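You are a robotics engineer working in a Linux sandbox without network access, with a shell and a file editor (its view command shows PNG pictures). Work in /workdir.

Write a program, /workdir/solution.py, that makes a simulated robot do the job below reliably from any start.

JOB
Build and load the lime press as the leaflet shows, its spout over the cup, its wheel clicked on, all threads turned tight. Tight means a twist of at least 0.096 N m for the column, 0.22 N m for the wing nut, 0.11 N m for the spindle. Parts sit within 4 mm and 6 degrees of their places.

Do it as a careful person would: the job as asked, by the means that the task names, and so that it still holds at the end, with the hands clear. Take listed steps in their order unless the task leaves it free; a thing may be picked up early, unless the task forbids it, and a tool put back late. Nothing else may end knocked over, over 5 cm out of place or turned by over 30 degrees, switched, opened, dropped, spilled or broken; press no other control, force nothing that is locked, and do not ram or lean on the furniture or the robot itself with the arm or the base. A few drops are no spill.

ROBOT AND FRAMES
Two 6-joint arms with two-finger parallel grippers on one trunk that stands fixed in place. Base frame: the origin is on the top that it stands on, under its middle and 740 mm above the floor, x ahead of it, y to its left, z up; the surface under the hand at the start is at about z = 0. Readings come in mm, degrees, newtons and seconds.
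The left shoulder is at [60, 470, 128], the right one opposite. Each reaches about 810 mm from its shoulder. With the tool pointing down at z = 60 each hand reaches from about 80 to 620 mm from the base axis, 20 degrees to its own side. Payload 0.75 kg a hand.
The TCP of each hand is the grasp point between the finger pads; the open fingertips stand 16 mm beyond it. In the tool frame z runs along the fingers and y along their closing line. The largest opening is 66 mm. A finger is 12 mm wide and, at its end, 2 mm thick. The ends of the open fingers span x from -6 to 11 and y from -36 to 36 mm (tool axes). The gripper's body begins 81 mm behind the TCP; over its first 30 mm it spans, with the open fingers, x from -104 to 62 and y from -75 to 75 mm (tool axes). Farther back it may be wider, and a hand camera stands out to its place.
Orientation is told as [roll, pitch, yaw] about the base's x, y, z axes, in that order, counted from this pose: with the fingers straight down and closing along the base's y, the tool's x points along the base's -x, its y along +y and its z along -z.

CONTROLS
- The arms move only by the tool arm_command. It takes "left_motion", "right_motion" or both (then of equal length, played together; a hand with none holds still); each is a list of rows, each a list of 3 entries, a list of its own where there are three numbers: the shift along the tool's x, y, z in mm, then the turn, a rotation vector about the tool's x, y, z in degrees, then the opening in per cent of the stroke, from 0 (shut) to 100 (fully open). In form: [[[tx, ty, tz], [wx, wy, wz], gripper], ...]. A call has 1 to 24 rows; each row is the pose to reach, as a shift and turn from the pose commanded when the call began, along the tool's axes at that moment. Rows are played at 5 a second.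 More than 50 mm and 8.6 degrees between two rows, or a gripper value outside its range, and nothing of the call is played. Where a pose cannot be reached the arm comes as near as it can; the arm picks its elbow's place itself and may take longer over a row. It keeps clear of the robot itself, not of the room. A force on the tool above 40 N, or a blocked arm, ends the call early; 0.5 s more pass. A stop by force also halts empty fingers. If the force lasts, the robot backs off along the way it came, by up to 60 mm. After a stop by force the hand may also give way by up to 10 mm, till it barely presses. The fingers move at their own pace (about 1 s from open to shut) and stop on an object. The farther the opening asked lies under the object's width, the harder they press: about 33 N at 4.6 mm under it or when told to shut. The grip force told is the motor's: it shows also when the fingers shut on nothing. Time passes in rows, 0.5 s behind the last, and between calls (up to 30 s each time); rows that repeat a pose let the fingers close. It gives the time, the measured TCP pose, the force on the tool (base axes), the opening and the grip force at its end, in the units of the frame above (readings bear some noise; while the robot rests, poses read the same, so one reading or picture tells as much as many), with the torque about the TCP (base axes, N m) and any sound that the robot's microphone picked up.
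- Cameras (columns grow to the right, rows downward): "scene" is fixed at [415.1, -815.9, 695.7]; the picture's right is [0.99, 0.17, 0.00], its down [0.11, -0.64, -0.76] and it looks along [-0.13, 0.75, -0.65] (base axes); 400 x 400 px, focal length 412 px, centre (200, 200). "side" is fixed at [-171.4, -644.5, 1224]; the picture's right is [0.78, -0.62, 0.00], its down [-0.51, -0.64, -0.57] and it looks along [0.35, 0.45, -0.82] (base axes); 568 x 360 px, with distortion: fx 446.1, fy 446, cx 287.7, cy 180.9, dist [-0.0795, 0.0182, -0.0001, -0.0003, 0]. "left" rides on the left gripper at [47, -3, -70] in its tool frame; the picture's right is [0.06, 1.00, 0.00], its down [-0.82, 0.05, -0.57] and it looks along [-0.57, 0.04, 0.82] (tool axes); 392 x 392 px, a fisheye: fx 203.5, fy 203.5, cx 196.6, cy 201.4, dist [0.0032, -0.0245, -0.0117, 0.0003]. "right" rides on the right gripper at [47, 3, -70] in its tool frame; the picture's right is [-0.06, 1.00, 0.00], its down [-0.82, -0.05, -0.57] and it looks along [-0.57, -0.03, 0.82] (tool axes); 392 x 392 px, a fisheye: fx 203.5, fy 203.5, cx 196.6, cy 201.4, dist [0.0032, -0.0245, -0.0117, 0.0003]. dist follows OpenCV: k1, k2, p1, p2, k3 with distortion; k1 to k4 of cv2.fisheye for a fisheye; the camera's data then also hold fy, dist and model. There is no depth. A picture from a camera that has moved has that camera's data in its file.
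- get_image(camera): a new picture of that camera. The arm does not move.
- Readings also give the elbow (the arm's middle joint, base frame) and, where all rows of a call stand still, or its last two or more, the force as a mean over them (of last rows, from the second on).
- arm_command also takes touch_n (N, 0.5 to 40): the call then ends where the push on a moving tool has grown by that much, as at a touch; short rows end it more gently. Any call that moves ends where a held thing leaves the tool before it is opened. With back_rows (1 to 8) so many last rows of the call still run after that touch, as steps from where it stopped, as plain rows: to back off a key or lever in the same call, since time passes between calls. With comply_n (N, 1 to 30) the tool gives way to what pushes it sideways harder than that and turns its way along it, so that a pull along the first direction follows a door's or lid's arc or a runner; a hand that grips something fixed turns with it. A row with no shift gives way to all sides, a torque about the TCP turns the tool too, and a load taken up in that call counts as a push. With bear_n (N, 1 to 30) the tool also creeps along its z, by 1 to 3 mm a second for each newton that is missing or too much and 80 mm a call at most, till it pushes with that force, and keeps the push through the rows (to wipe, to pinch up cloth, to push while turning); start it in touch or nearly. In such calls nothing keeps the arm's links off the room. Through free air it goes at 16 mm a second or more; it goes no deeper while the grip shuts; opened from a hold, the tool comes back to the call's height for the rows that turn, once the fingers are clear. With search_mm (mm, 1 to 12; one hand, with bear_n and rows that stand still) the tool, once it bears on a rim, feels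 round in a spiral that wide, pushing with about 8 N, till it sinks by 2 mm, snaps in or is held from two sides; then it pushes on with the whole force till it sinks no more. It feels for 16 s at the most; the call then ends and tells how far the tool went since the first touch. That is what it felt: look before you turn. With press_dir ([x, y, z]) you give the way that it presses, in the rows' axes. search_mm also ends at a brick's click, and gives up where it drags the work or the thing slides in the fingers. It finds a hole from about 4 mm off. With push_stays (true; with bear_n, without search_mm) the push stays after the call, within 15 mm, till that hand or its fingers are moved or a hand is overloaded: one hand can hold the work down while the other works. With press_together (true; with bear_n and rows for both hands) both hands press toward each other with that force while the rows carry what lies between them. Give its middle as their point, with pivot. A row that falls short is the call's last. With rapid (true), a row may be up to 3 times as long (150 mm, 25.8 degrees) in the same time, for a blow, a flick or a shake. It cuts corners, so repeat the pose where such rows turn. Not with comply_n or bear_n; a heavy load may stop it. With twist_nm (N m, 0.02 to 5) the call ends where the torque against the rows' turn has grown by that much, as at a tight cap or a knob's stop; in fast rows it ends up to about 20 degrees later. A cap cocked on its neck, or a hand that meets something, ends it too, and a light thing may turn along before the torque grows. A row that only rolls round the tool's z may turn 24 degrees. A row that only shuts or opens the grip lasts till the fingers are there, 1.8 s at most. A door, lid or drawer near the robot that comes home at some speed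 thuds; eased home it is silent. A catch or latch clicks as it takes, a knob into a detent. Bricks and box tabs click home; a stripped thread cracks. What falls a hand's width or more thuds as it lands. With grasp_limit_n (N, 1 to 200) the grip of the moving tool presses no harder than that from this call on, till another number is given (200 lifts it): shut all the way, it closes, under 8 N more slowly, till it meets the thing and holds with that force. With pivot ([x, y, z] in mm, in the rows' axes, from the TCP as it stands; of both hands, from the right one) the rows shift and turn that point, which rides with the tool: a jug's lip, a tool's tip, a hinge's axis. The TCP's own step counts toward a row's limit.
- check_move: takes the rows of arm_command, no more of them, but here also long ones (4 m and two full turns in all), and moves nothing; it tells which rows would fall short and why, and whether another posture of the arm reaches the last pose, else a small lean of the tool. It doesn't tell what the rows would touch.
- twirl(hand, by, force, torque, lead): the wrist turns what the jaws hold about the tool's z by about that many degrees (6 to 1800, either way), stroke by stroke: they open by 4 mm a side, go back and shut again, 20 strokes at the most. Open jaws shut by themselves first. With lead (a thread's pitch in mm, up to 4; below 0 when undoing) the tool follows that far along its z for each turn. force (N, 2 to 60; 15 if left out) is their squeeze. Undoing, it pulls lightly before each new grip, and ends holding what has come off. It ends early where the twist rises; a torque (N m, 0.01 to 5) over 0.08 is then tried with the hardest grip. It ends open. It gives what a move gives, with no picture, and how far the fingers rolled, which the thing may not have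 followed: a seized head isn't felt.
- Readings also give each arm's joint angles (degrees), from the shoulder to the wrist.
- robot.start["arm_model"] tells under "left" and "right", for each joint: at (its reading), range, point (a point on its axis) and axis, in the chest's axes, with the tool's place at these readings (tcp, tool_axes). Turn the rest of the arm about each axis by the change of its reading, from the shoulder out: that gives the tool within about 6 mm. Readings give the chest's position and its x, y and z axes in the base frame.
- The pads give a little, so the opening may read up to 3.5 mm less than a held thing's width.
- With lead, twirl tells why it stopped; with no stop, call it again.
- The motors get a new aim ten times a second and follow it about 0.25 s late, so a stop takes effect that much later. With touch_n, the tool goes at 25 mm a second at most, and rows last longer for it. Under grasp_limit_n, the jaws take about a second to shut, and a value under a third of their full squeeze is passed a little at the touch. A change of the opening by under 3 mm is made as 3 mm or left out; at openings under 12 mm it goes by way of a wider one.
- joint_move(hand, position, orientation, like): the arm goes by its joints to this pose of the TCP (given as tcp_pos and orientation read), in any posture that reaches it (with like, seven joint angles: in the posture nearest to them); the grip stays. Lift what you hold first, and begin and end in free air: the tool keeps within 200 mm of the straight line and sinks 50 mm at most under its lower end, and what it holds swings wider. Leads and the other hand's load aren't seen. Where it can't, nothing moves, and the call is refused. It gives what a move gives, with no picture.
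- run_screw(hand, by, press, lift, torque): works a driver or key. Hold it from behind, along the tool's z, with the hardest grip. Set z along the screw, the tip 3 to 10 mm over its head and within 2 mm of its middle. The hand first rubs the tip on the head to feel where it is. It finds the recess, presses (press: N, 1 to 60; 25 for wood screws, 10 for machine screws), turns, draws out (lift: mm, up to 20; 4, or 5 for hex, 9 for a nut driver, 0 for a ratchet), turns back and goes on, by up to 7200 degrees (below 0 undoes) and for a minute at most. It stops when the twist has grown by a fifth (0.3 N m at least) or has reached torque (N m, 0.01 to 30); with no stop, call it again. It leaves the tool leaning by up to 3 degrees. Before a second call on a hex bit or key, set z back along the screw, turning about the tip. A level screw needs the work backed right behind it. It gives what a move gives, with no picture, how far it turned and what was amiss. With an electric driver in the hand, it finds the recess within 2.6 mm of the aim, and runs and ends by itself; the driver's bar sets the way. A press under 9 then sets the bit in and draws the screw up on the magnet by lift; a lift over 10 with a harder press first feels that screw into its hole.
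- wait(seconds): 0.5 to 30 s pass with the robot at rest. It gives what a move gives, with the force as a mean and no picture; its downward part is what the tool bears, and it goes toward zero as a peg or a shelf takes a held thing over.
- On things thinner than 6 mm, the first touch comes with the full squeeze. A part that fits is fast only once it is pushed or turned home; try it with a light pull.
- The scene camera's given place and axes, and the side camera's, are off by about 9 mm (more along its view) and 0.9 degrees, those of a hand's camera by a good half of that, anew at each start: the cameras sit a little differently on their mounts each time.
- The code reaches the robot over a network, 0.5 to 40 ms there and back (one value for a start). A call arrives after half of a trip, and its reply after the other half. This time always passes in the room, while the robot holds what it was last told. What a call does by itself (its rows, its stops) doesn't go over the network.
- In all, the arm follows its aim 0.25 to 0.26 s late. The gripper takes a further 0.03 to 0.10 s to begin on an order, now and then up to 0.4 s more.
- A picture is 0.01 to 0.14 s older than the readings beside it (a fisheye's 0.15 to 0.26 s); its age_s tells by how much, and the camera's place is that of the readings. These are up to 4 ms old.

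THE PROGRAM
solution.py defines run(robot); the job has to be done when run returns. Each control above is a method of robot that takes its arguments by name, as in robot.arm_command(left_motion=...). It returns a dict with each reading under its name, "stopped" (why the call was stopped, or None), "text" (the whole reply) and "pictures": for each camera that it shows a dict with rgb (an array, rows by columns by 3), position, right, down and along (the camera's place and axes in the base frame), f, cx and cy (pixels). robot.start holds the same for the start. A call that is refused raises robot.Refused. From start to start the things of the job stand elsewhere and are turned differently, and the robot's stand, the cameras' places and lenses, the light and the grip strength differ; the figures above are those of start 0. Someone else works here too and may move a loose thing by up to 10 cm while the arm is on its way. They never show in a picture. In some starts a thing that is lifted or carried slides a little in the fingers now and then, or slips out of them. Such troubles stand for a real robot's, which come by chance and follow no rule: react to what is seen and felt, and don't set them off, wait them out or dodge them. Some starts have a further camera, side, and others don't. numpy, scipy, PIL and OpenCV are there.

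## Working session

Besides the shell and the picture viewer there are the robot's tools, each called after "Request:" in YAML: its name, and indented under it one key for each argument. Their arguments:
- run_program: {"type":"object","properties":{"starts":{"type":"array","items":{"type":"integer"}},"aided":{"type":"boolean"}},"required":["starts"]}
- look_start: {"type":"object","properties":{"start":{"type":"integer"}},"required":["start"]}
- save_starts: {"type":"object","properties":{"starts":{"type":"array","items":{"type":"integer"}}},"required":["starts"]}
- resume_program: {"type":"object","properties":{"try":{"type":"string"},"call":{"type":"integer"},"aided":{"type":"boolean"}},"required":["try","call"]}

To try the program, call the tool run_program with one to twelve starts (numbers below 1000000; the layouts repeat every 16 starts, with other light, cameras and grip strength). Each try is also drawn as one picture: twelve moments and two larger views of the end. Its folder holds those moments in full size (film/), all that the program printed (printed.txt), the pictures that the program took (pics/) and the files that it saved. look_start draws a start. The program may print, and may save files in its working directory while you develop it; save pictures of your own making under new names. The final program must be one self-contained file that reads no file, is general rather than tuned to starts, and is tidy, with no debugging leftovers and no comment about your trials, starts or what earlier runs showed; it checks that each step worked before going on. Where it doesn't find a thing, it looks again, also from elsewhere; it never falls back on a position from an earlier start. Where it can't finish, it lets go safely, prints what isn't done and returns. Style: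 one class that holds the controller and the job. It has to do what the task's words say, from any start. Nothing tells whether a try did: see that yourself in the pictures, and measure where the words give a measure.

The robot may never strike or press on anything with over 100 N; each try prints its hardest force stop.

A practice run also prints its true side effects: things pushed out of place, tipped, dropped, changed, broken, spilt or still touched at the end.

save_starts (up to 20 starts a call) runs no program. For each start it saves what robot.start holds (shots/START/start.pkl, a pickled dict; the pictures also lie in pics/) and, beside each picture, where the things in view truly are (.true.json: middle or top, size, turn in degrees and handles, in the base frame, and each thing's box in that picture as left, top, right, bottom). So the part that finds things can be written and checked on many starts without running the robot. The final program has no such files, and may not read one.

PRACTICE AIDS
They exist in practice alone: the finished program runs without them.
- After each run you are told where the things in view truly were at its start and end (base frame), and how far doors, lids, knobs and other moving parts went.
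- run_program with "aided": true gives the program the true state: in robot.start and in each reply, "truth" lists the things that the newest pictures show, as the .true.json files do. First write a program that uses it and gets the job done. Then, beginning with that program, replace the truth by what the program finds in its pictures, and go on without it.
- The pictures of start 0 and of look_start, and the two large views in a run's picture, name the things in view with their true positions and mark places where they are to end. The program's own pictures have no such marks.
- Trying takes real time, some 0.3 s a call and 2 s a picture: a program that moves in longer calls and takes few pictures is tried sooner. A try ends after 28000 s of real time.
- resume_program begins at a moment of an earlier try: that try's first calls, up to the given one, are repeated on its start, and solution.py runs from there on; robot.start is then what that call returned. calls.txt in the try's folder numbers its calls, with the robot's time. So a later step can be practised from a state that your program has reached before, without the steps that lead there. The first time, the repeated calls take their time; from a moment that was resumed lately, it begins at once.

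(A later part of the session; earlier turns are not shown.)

```bash
cd /workdir
awk 'NR%12==1' /tmp/mon.txt | head; for s in 1 12; do echo "--- $s"; grep -v '^  \(stroke\|sight\|base None\|last look\|inspect\)\|^== ' runs/030_start$s/printed.txt | cut -c1-200 | sed -n '/TRUE crossbar/,/TRUE spindle/p' | sed 's/stops so far[^/]*\/ //' ; done
```

```text
--- 1
TRUE crossbar ([23.0, -1.0, 165.0], -90.0, 0) [([356.0, -30.0, 30.0], -90.0, 0)]
  measure washer [ 275.1 -193.4   22.2] [0.0, -0.0, 1.0] support 0.78 colour 0.70
  plan washer right lean 20 w 22 cost 20
  grasp [ 0.   0.4  0.1  0.2 -0.1  0.1] w 20.3 f 32.1 [-1.6, -1.6, 2.7]
  hold 0.68 56 [-1.2 -0.1  0.5  0.   1.2 -0. ]
  poke [0. 0.] at [ 1.5  0.5 26.3] reached 16.3 of entry 16.5 [2.2, 5.5, 4.8]
  poke [1.1 0.6] at [ 1.5  0.8 20.3] reached 8.7 of entry 16.5 [2.6, 4.7, 1.9]
  down to [0.7 2.7 2.9] [1.5, 4.7, 2.7]
TRUE washer ([22.0, 70.0, 170.0], -136.0, 0) [([356.0, -30.0, 30.0], -90.0, 0)]
  measure washer [ 335.3 -192.8   22.2] [0.06, 0.07, 1.0] support 0.90 colour 0.81
  plan washer right lean 0 w 22 cost 7
  grasp [ 0.3  0.8 -0.   0.3 -0.1  0.1] w 20.3 f 32.4 [-1.0, -2.3, 0.3]
  hold 0.76 61 [-0.5  0.1  1.6 -0.1  0.9 -0. ]
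  poke [0. 0.] at [ 0.6 -0.6 21.2] reached 9.9 of entry 16.5 [3.6, 5.1, 1.6]
  down to [0.5 0.2 4.3] [4.0, 6.1, 2.6]
TRUE washer ([22.0, -70.0, 170.0], 30.0, 0) [([356.0, -30.0, 30.0], -90.0, 0)]
  measure nut [ 232.7 -391.4   12.2] [0.93, 0.21, 0.29] support 0.74 colour 0.97
  plan nut right lean 46 w 39 cost 18
  [668 891s] stopped in row 4 (right hand): the force on the tool passed its limit at 42 N (the readings are from after the stop)
  grasp [ 2.7  1.8  5.2  0.5 -0.5  0.2] w 50.4 f 0.1 [1.6, -0.3, 33.9]
the nut is not in the fingers.
  measure nut [ 232.2 -391.1   12.7] [0.93, 0.21, 0.31] support 0.75 colour 0.98
  plan nut right lean 64 w 39 cost 26
  grasp [-0.2  0.  -0.8  0.1 -0.  -0. ] w 38.2 f 31.6 [-0.5, 1.1, 1.5]
  hold 0.77 93 [-0.6 -0.4 -0.5  0.7 -2.1 -1.8]
  poke [0. 0.] at [ 0.2 -0.5 17.4] reached 8.5 of entry 14.0 [3.2, 1.2, 4.8]
  down to [-0.7  1.3  8.5] [3.2, 1.2, 4.8]
  base True [ 0.3  0.7 -0.2]
  wind nut left lean 0.2 start -84 friction 0.05
  [825 1109s] stopped in row 5 (left hand): the torque grew by the amount asked
  tighten [0.21, 0.13, 0.17, 0.41] w 15.1 ([22.0, 70.0, 181.0], -167.0, 0)
TRUE nut ([22.0, 70.0, 181.0], -168.0, 0) [([356.0, -30.0, 30.0], -90.0, 0)]
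  measure nut [ 515.  -268.4    9. ] [0.06, -1.0, 0.03] support 0.77 colour 0.95
  plan nut right lean -30 w 9.6 cost 22
  grasp [-0.9 -1.  -1.7 -0.1  0.3  0.1] w 12.2 f 31.6 [3.0, 0.4, -0.2]
  measure nut [ 451.8 -467.6    8.2] [0.9, -0.44, 0.01] support 0.83 colour 0.99
  plan nut right lean 56 w 38 cost 31
  grasp [ 0.2 -0.4 -0.5  0.1 -0.2 -0. ] w 37.4 f 32.2 [1.9, -1.2, 6.1]
  [880 1182s] stopped in row 10 (right hand): the held thing left the tool
the nut has slipped out of the fingers.
  measure nut [ 544.3 -429.4   10.9] [-0.0, 0.0, 1.0] support 0.83 colour 0.96
  plan nut right lean 0 w 39 cost 0
  grasp [ 0.  -0.1  0.7 -0.2 -0.2  0.1] w 38.2 f 31.6 [-0.2, -0.2, 3.6]
  hold 0.76 81 [-0.3 -0.2 -0.9  0.4  0.7 -0.6]
  poke [0. 0.] at [-0.4  0.1 17.5] reached 8.4 of entry 14.0 [3.3, 3.6, 0.7]
  down to [-0.1 -0.4  8.4] [3.3, 3.6, 0.7]
  wind nut right lean 0.0 start -86 friction 0.03
  [1032 1396s] stopped in row 2 (right hand): the torque grew by the amount asked
  tighten [0.22, 0.2, 0.19, 0.14, 0.15, 0.27, 0.29, 0.4] w 14.8 ([22.0, -70.0, 181.0], 123.0, 0)
TRUE nut ([22.0, -70.0, 181.0], 123.0, 0) [([356.0, -30.0, 30.0], -90.0, 0)]
  measure spindle [ 456.7 -126.1   11.6] [0.96, 0.21, 0.16] support 0.62 colour 0.56
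  plan spindle right lean 90 w 28 cost 38
  grasp [ 1.7 -0.6 -1.5 -0.2 -0.4 -0.2] w 27.0 f 32.1 [2.2, 2.1, 0.1]
  hold 0.57 190 [-0.4  1.   0.8  0.   0.4  1. ]
  poke [1.5 5.8] at [ 1.8  6.3 24.5] reached 24.5 of entry 22.5 [-0.8, -1.0, 6.5]
  poke [0. 0.] at [-0.3  0.5 26.1] reached 22.3 of entry 22.5 [3.9, 3.9, 5.2]
  down to [ 4.1 -1.  22.3] [3.9, 3.9, 5.2]
  wind spindle right lean 9.2 start -90 friction 0.06
  [1093 1478s] heard: thud, thud / stops so far: 2, the hardest at 42 N
the spindle is not on its thread.
  measure spindle [367.2 -20.7 200.7] [-0.24, 0.0, 0.97] support 0.29 colour 0.48
  measure spindle [81.5 95.6 12. ] [-0.93, 0.34, 0.16] support 0.03 colour 0.19
  measure spindle [289.   64.3  15.4] [-1.0, 0.04, -0.06] support -0.14 colour 0.17
  [1141 1541s] left hand out of reach, approached as far as the arm can: row 6 (row 6: the arm would meet the robot's body; short by 6.0 mm and 8.0 degrees) / stops so far: 2, the hardest at 42 N
  measure spindle [ 74.  104.1  22.1] [0.88, -0.45, 0.16] support 0.28 colour 0.36
  measure spindle [ 63.3 103.3  12.2] [0.88, -0.46, 0.16] support 0.50 colour 0.46
  measure spindle [ 64.1 103.9  12.5] [0.88, -0.46, 0.16] support 0.54 colour 0.51
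  plan spindle left lean 46 w 28 cost 15
  grasp [-0.2 -0.1  0.  -0.   0.  -0.2] w 26.8 f 31.9 [-0.6, 1.0, 0.4]
  hold 0.76 147 [ 2.2 -1.  -2.2  0.6  5.7 -0.6]
  poke [5.2 3. ] at [ 5.5  3.2 24.5] reached 24.1 of entry 22.5 [0.5, -0.8, 6.3]
  poke [0. 0.] at [-1.1  0.2 23.6] reached 21.8 of entry 22.5 [-0.8, 2.5, 6.6]
  down to [ 0.6 -1.3 21.8] [-0.8, 2.5, 6.6]
  wind spindle right lean 8.6 start -90 friction 0.04
  [1255 1709s] stopped in row 3 (right hand): the torque grew by the amount asked
  tighten [0.2, 0.35, 0.26, 0.23, 0.36] w 27.0 ([23.0, 0.0, 191.0], -6.0, 0)
TRUE spindle ([23.0, 0.0, 191.0], -6.0, 0) [([356.0, -30.0, 30.0], -90.0, 0)]
--- 12
TRUE crossbar ([22.0, -2.0, 165.0], -90.0, 0) [([305.0, -30.0, 30.0], -90.0, 0)]
  measure washer [ 226.9 -196.6   21.9] [0.0, 0.0, 1.0] support 0.83 colour 0.72
  plan washer right lean 20 w 22 cost 17
  grasp [ 0.8 -1.7 -1.5 -0.3  0.  -0.1] w 20.4 f 33.1 [2.6, 1.8, 0.5]
  hold 0.75 63 [-0.6 -0.   1.2  0.2 -0.2 -0.1]
  poke [0. 0.] at [ 0.4 -1.  21.4] reached 16.2 of entry 16.5 [1.0, 3.5, 1.8]
  poke [1.1 0.6] at [ 3.4 -0.6 19.1] reached 8.4 of entry 16.5 [2.7, 6.3, 1.0]
  down to [0.1 2.3 7. ] [2.5, 4.2, 1.9]
TRUE washer ([23.0, 70.0, 170.0], -136.0, 0) [([305.0, -30.0, 30.0], -90.0, 0)]
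  measure washer [ 286.4 -196.9   22.2] [-0.0, 0.14, 0.99] support 0.87 colour 0.80
  plan washer right lean 0 w 22 cost 7
  grasp [ 0.4 -0.4 -0.6 -0.2  0.2 -0. ] w 20.4 f 33.1 [-0.9, -1.7, -0.6]
  hold 0.64 71 [ 0.1  0.1  2.1 -0.   0.7  0. ]
  poke [0. 0.] at [ 0.6  1.  20.5] reached 9.0 of entry 16.5 [2.1, 2.3, 1.9]
  down to [0.3 0.4 5. ] [0.7, 1.5, 0.5]
TRUE washer ([22.0, -71.0, 170.0], 45.0, 0) [([305.0, -30.0, 30.0], -90.0, 0)]
  measure nut [ 323.5 -418.8    8.6] [-0.87, -0.49, 0.02] support 0.74 colour 0.94
  plan nut right lean -30 w 9.6 cost 17
  [722 882s] stopped in row 3 (right hand): the force on the tool passed its limit at 41 N (the readings are from after the stop)
  grasp [ 0.8  2.   5.2  0.3 -0.7  0.2] w 20.8 f 0.1 [-6.7, 1.1, 16.6]
the nut is not in the fingers.
  measure nut [ 323.9 -418.7    8.2] [-0.89, -0.45, -0.04] support 0.80 colour 0.98
  plan nut right lean 0 w 9.6 cost 19
  grasp [ 0.5  0.3 -0.2 -0.  -0.2 -0.4] w 9.6 f 32.6 [0.4, -1.2, 3.2]
  measure nut [ 387.7 -499.5    8.7] [0.99, -0.11, 0.0] support 0.72 colour 0.98
  plan nut right lean 56 w 38 cost 30
  grasp [ 1.   0.3  0.6 -0.  -0.3 -0. ] w 0.0 f 26.0 [4.3, 10.0, 9.6]
the nut is not in the fingers.
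  measure nut [ 374.1 -490.6   13. ] [0.34, 0.94, 0.01] support 0.11 colour 0.21
  measure nut [ 352.2 -494.1    7.8] [-0.99, 0.11, 0.01] support 0.65 colour 0.95
  measure nut [ 352.3 -494.     7.8] [-0.99, 0.11, 0.03] support 0.77 colour 0.97
  plan nut right lean -75 w 38 cost 39
  grasp [ 1.   0.4 -1.7  0.1 -0.5 -0.1] w 30.0 f 33.0 [-1.3, -2.2, 9.9]
the nut is not in the fingers.
  measure nut [ 349.1 -491.7    5.3] [-0.98, -0.16, -0.14] support 0.46 colour 0.92
  plan nut right lean -90 w 39 cost 42
  grasp [ 0.7 -0.9  0.9 -0.  -0.2 -0.2] w 37.6 f 33.3 [-0.9, -5.5, 13.1]
  hold 0.48 88 [-2.2  0.1 -1.4  1.6  1.3 -3.1]
  poke [0. 0.] at [ 0.4  0.4 16.7] reached 15.1 of entry 14.0 [0.9, 0.8, 7.2]
  poke [1.3 0.7] at [ 0.3  1.3 17.8] reached 15.4 of entry 14.0 [-0.8, 0.4, 3.3]
  poke [0.  1.5] at [-0.5  1.1 16.3] reached 15.2 of entry 14.0 [-1.1, -3.3, 4.8]
  poke [-1.3  0.7] at [-1.6  1.4 18.6] reached 15.2 of entry 14.0 [-0.7, -3.4, 5.9]
  poke [-1.3 -0.8] at [-1.1 -0.6 15. ] reached 15.3 of entry 14.0 [-0.1, -0.1, 5.6]
  poke [-0.  -1.5] at [-0.  -2.  16.2] reached 15.2 of entry 14.0 [-0.7, 1.0, 3.8]
  poke [ 1.3 -0.8] at [ 0.6  0.3 15.4] reached 15.1 of entry 14.0 [-0.3, 1.4, 4.8]
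  poke [1.5 2.6] at [ 1.9  2.5 18.1] reached 15.2 of entry 14.0 [0.3, -0.9, 7.3]
  poke [0. 3.] at [-0.8  3.8 18.8] reached 15.3 of entry 14.0 [-0.3, -2.2, 4.6]
  poke [-1.5  2.6] at [-1.9  2.9 16.4] reached 15.2 of entry 14.0 [-1.0, -1.2, 6.2]
  poke [-2.6  1.5] at [-3.3  2.2 19.5] reached 15.3 of entry 14.0 [-1.1, 0.8, 5.7]
  poke [-3.  0.] at [-2.8  0.  16.6] reached 15.0 of entry 14.0 [-0.3, -1.0, 6.8]
  poke [-2.6 -1.5] at [-2.1 -1.8 16.5] reached 15.1 of entry 14.0 [0.1, -1.6, 4.7]
  poke [-1.5 -2.6] at [-1.3 -3.7 16.1] reached 14.5 of entry 14.0 [-2.0, -2.4, 5.4]
  poke [-0. -3.] at [ 0.3 -3.7 17.8] reached 15.1 of entry 14.0 [0.6, 1.4, 4.4]
  poke [ 1.5 -2.6] at [ 1.5 -2.6 16.5] reached 15.0 of entry 14.0 [0.3, 1.4, 5.7]
  poke [ 2.6 -1.5] at [ 2.7 -1.8 16.7] reached 14.9 of entry 14.0 [-1.2, -2.6, 6.8]
  poke [ 3. -0.] at [ 3.3 -0.5 17.3] reached 14.9 of entry 14.0 [0.3, -2.1, 4.8]
  poke [2.6 1.5] at [ 1.6  2.6 19.4] reached 15.0 of entry 14.0 [-0.7, -2.6, 6.3]
the nut does not go into its place.
  measure nut [ 349.4 -490.     6.9] [-0.85, -0.26, -0.45] support 0.87 colour 0.99
  plan nut right lean 75 w 39 cost 64
  grasp [-0.  -0.4 -0.2 -0.2  0.2  0.3] w 38.1 f 32.8 [-0.8, -0.4, -0.2]
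  hold 0.86 93 [-1.3 -0.5  1.   0.7 -0.5 -1.7]
  poke [0. 0.] at [-0.5 -0.7 16.7] reached 8.7 of entry 14.0 [-0.2, 2.1, 2.6]
  down to [0.6 0.  8.8] [1.0, -3.6, -1.2]
  wind nut left lean 0.1 start 33 friction 0.02
  [1132 1370s] stopped in row 4 (left hand): the torque grew by the amount asked
  tighten [0.16, 0.19, 0.23, 0.23, 0.18, 0.32] w 14.5 ([22.0, 70.0, 181.0], 86.0, 0)
TRUE nut ([22.0, 70.0, 181.0], 86.0, 0) [([306.0, -29.0, 30.0], -90.0, 0)]
  measure nut [ 172.5 -398.6    7.7] [-0.37, 0.93, -0.09] support 0.72 colour 0.97
  plan nut right lean -30 w 9.6 cost 17
  grasp [-0.6 -0.6 -0.9  0.1  0.1  0.1] w 11.4 f 33.3 [-2.2, 0.6, 13.6]
  measure nut [ 390.6 -504.     8.3] [0.99, -0.1, 0.03] support 0.82 colour 0.99
  plan nut right lean 56 w 38 cost 30
  grasp [ 0.7 -0.4 -0.   0.1 -0.3 -0.1] w 37.4 f 32.9 [3.0, 0.8, 10.2]
  hold 0.71 102 [ 0.3 -0.8  0.   0.5 -0.8 -2.4]
  poke [0. 0.] at [-0.4  0.3 16.7] reached 7.1 of entry 14.0 [-1.2, -1.4, 1.7]
  down to [0.4 0.6 7.1] [-1.2, -1.4, 1.7]
  wind nut right lean 0.2 start 39 friction 0.05
  [1354 1631s] stopped in row 4 (right hand): the torque grew by the amount asked
  tighten [0.17, 0.18, 0.24, 0.24, 0.21, 0.16, 0.09, 0.09, 0.16, 0.19, 0.28, 0.28, 0.31] w 14.8 ([22.8, -69.4, 181.0], -173.0, 0)
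TRUE nut ([21.8, -69.4, 181.0], -173.0, 0) [([306.0, -30.0, 30.0], -89.0, 0)]
  measure spindle [ 460.4 -382.9   15.2] [0.74, 0.67, -0.05] support 0.63 colour 0.53
  plan spindle right lean -64 w 28 cost 42
  grasp [ 0.6 -0.1 -0.6  0.1  0.2 -0.1] w 26.8 f 32.8 [-4.9, -1.4, 0.5]
  hold 0.76 136 [-0.3 -0.3  1.8  0.1  1.2  0.2]
  poke [4.2 4.2] at [ 4.2  3.4 24.4] reached 23.1 of entry 22.5 [3.6, 0.9, 8.7]
  poke [0. 0.] at [ 0.1  0.2 26.1] reached 22.9 of entry 22.5 [2.8, 0.0, 7.5]
  poke [1.7 1. ] at [ 1.9  1.  24.3] reached 22.9 of entry 22.5 [0.6, -0.6, 6.5]
  poke [0. 2.] at [ 0.3  2.4 25.2] reached 22.8 of entry 22.5 [2.3, -0.7, 7.4]
  poke [-1.7  1. ] at [-1.6  1.1 24.5] reached 22.9 of entry 22.5 [4.2, 0.2, 6.4]
  poke [-1.7 -1. ] at [-1.7 -0.1 26.6] reached 22.2 of entry 22.5 [0.1, -0.9, 7.2]
  poke [-0. -2.] at [ 0.1 -1.9 25.5] reached 23.6 of entry 22.5 [1.4, 0.7, 9.4]
  poke [ 1.7 -1. ] at [ 1.7 -0.3 25.7] reached 23.6 of entry 22.5 [0.3, 0.1, 6.0]
the spindle does not go into its place.
  hold 0.72 136 [-2.3 -0.2 -2.4  0.1 -3.   0.1]
  poke [4.4 4.1] at [ 5.6  4.4 23.7] reached 22.8 of entry 22.5 [2.2, -1.4, 8.8]
  poke [0. 0.] at [-0.5  0.2 26.4] reached 20.2 of entry 22.5 [-3.3, -8.5, 5.6]
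  down to [-1.8 -4.4 20.2] [-3.3, -8.5, 5.6]
  [1458 1760s] stopped in row 6 (right hand): the force on the tool passed its limit at 48 N (the readings are from after the stop)
  wind spindle right lean 3.7 start -90 friction 0.03
  [1519 1862s] stopped in row 8 (right hand): the torque grew by the amount asked
  tighten [0.22, 0.25, 0.26, 0.42, 0.49] w 26.8 ([22.0, 0.6, 191.0], -51.0, 0)
TRUE spindle ([23.0, 0.6, 191.0], -51.0, 0) [([306.0, -29.0, 30.0], -89.0, 0)]awk: fatal: cannot open file `/tmp/mon.txt' for reading: No such file or directory
```

```bash
cd /workdir; wc -l src/*.py; cat build.sh; ls runs | tail -20
```

```text
   148 src/a_geom.py
   266 src/b_vision.py
   177 src/c_parts.py
   303 src/d_search.py
   218 src/m_motion.py
   133 src/n_sight.py
    42 src/o_stock.py
   275 src/p_hand.py
   154 src/q_set.py
   144 src/r_turn.py
    91 src/s_job.py
    62 src/x_dbg.py
     4 src/z_run.py
  2017 total
#!/bin/bash
# build.sh [experiment file [try:call ...]]
cd /workdir; if [ -n "$1" ]; then cat src/[a-w]_*.py src/x_dbg.py $1 > solution.py; else cat src/[a-w]_*.py src/z_*.py > solution.py; fi
for a in "${@:2}"; do python3 -c "
import pickle,base64
t,n='$a'.split(':'); n=int(n); T=float([l for l in open('runs/%s/calls.txt'%t) if l.split()[:1]==[str(n)]][0].split()[1])
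print('RESUME.append((%r,%d,%r))'%(T,n,base64.b64encode(pickle.load(open('runs/%s/states.pkl'%t,'rb'))[n])))" >> solution.py; done
python3 -m py_compile solution.py
024_start7
024_start9
025_start0
026_start5
027_start5
028_start5
029_start0
029_start1
029_start10
029_start14
029_start3
029_start4
030_start0
030_start1
030_start10
030_start12
030_start14
030_start3
030_start4
030_start5
```

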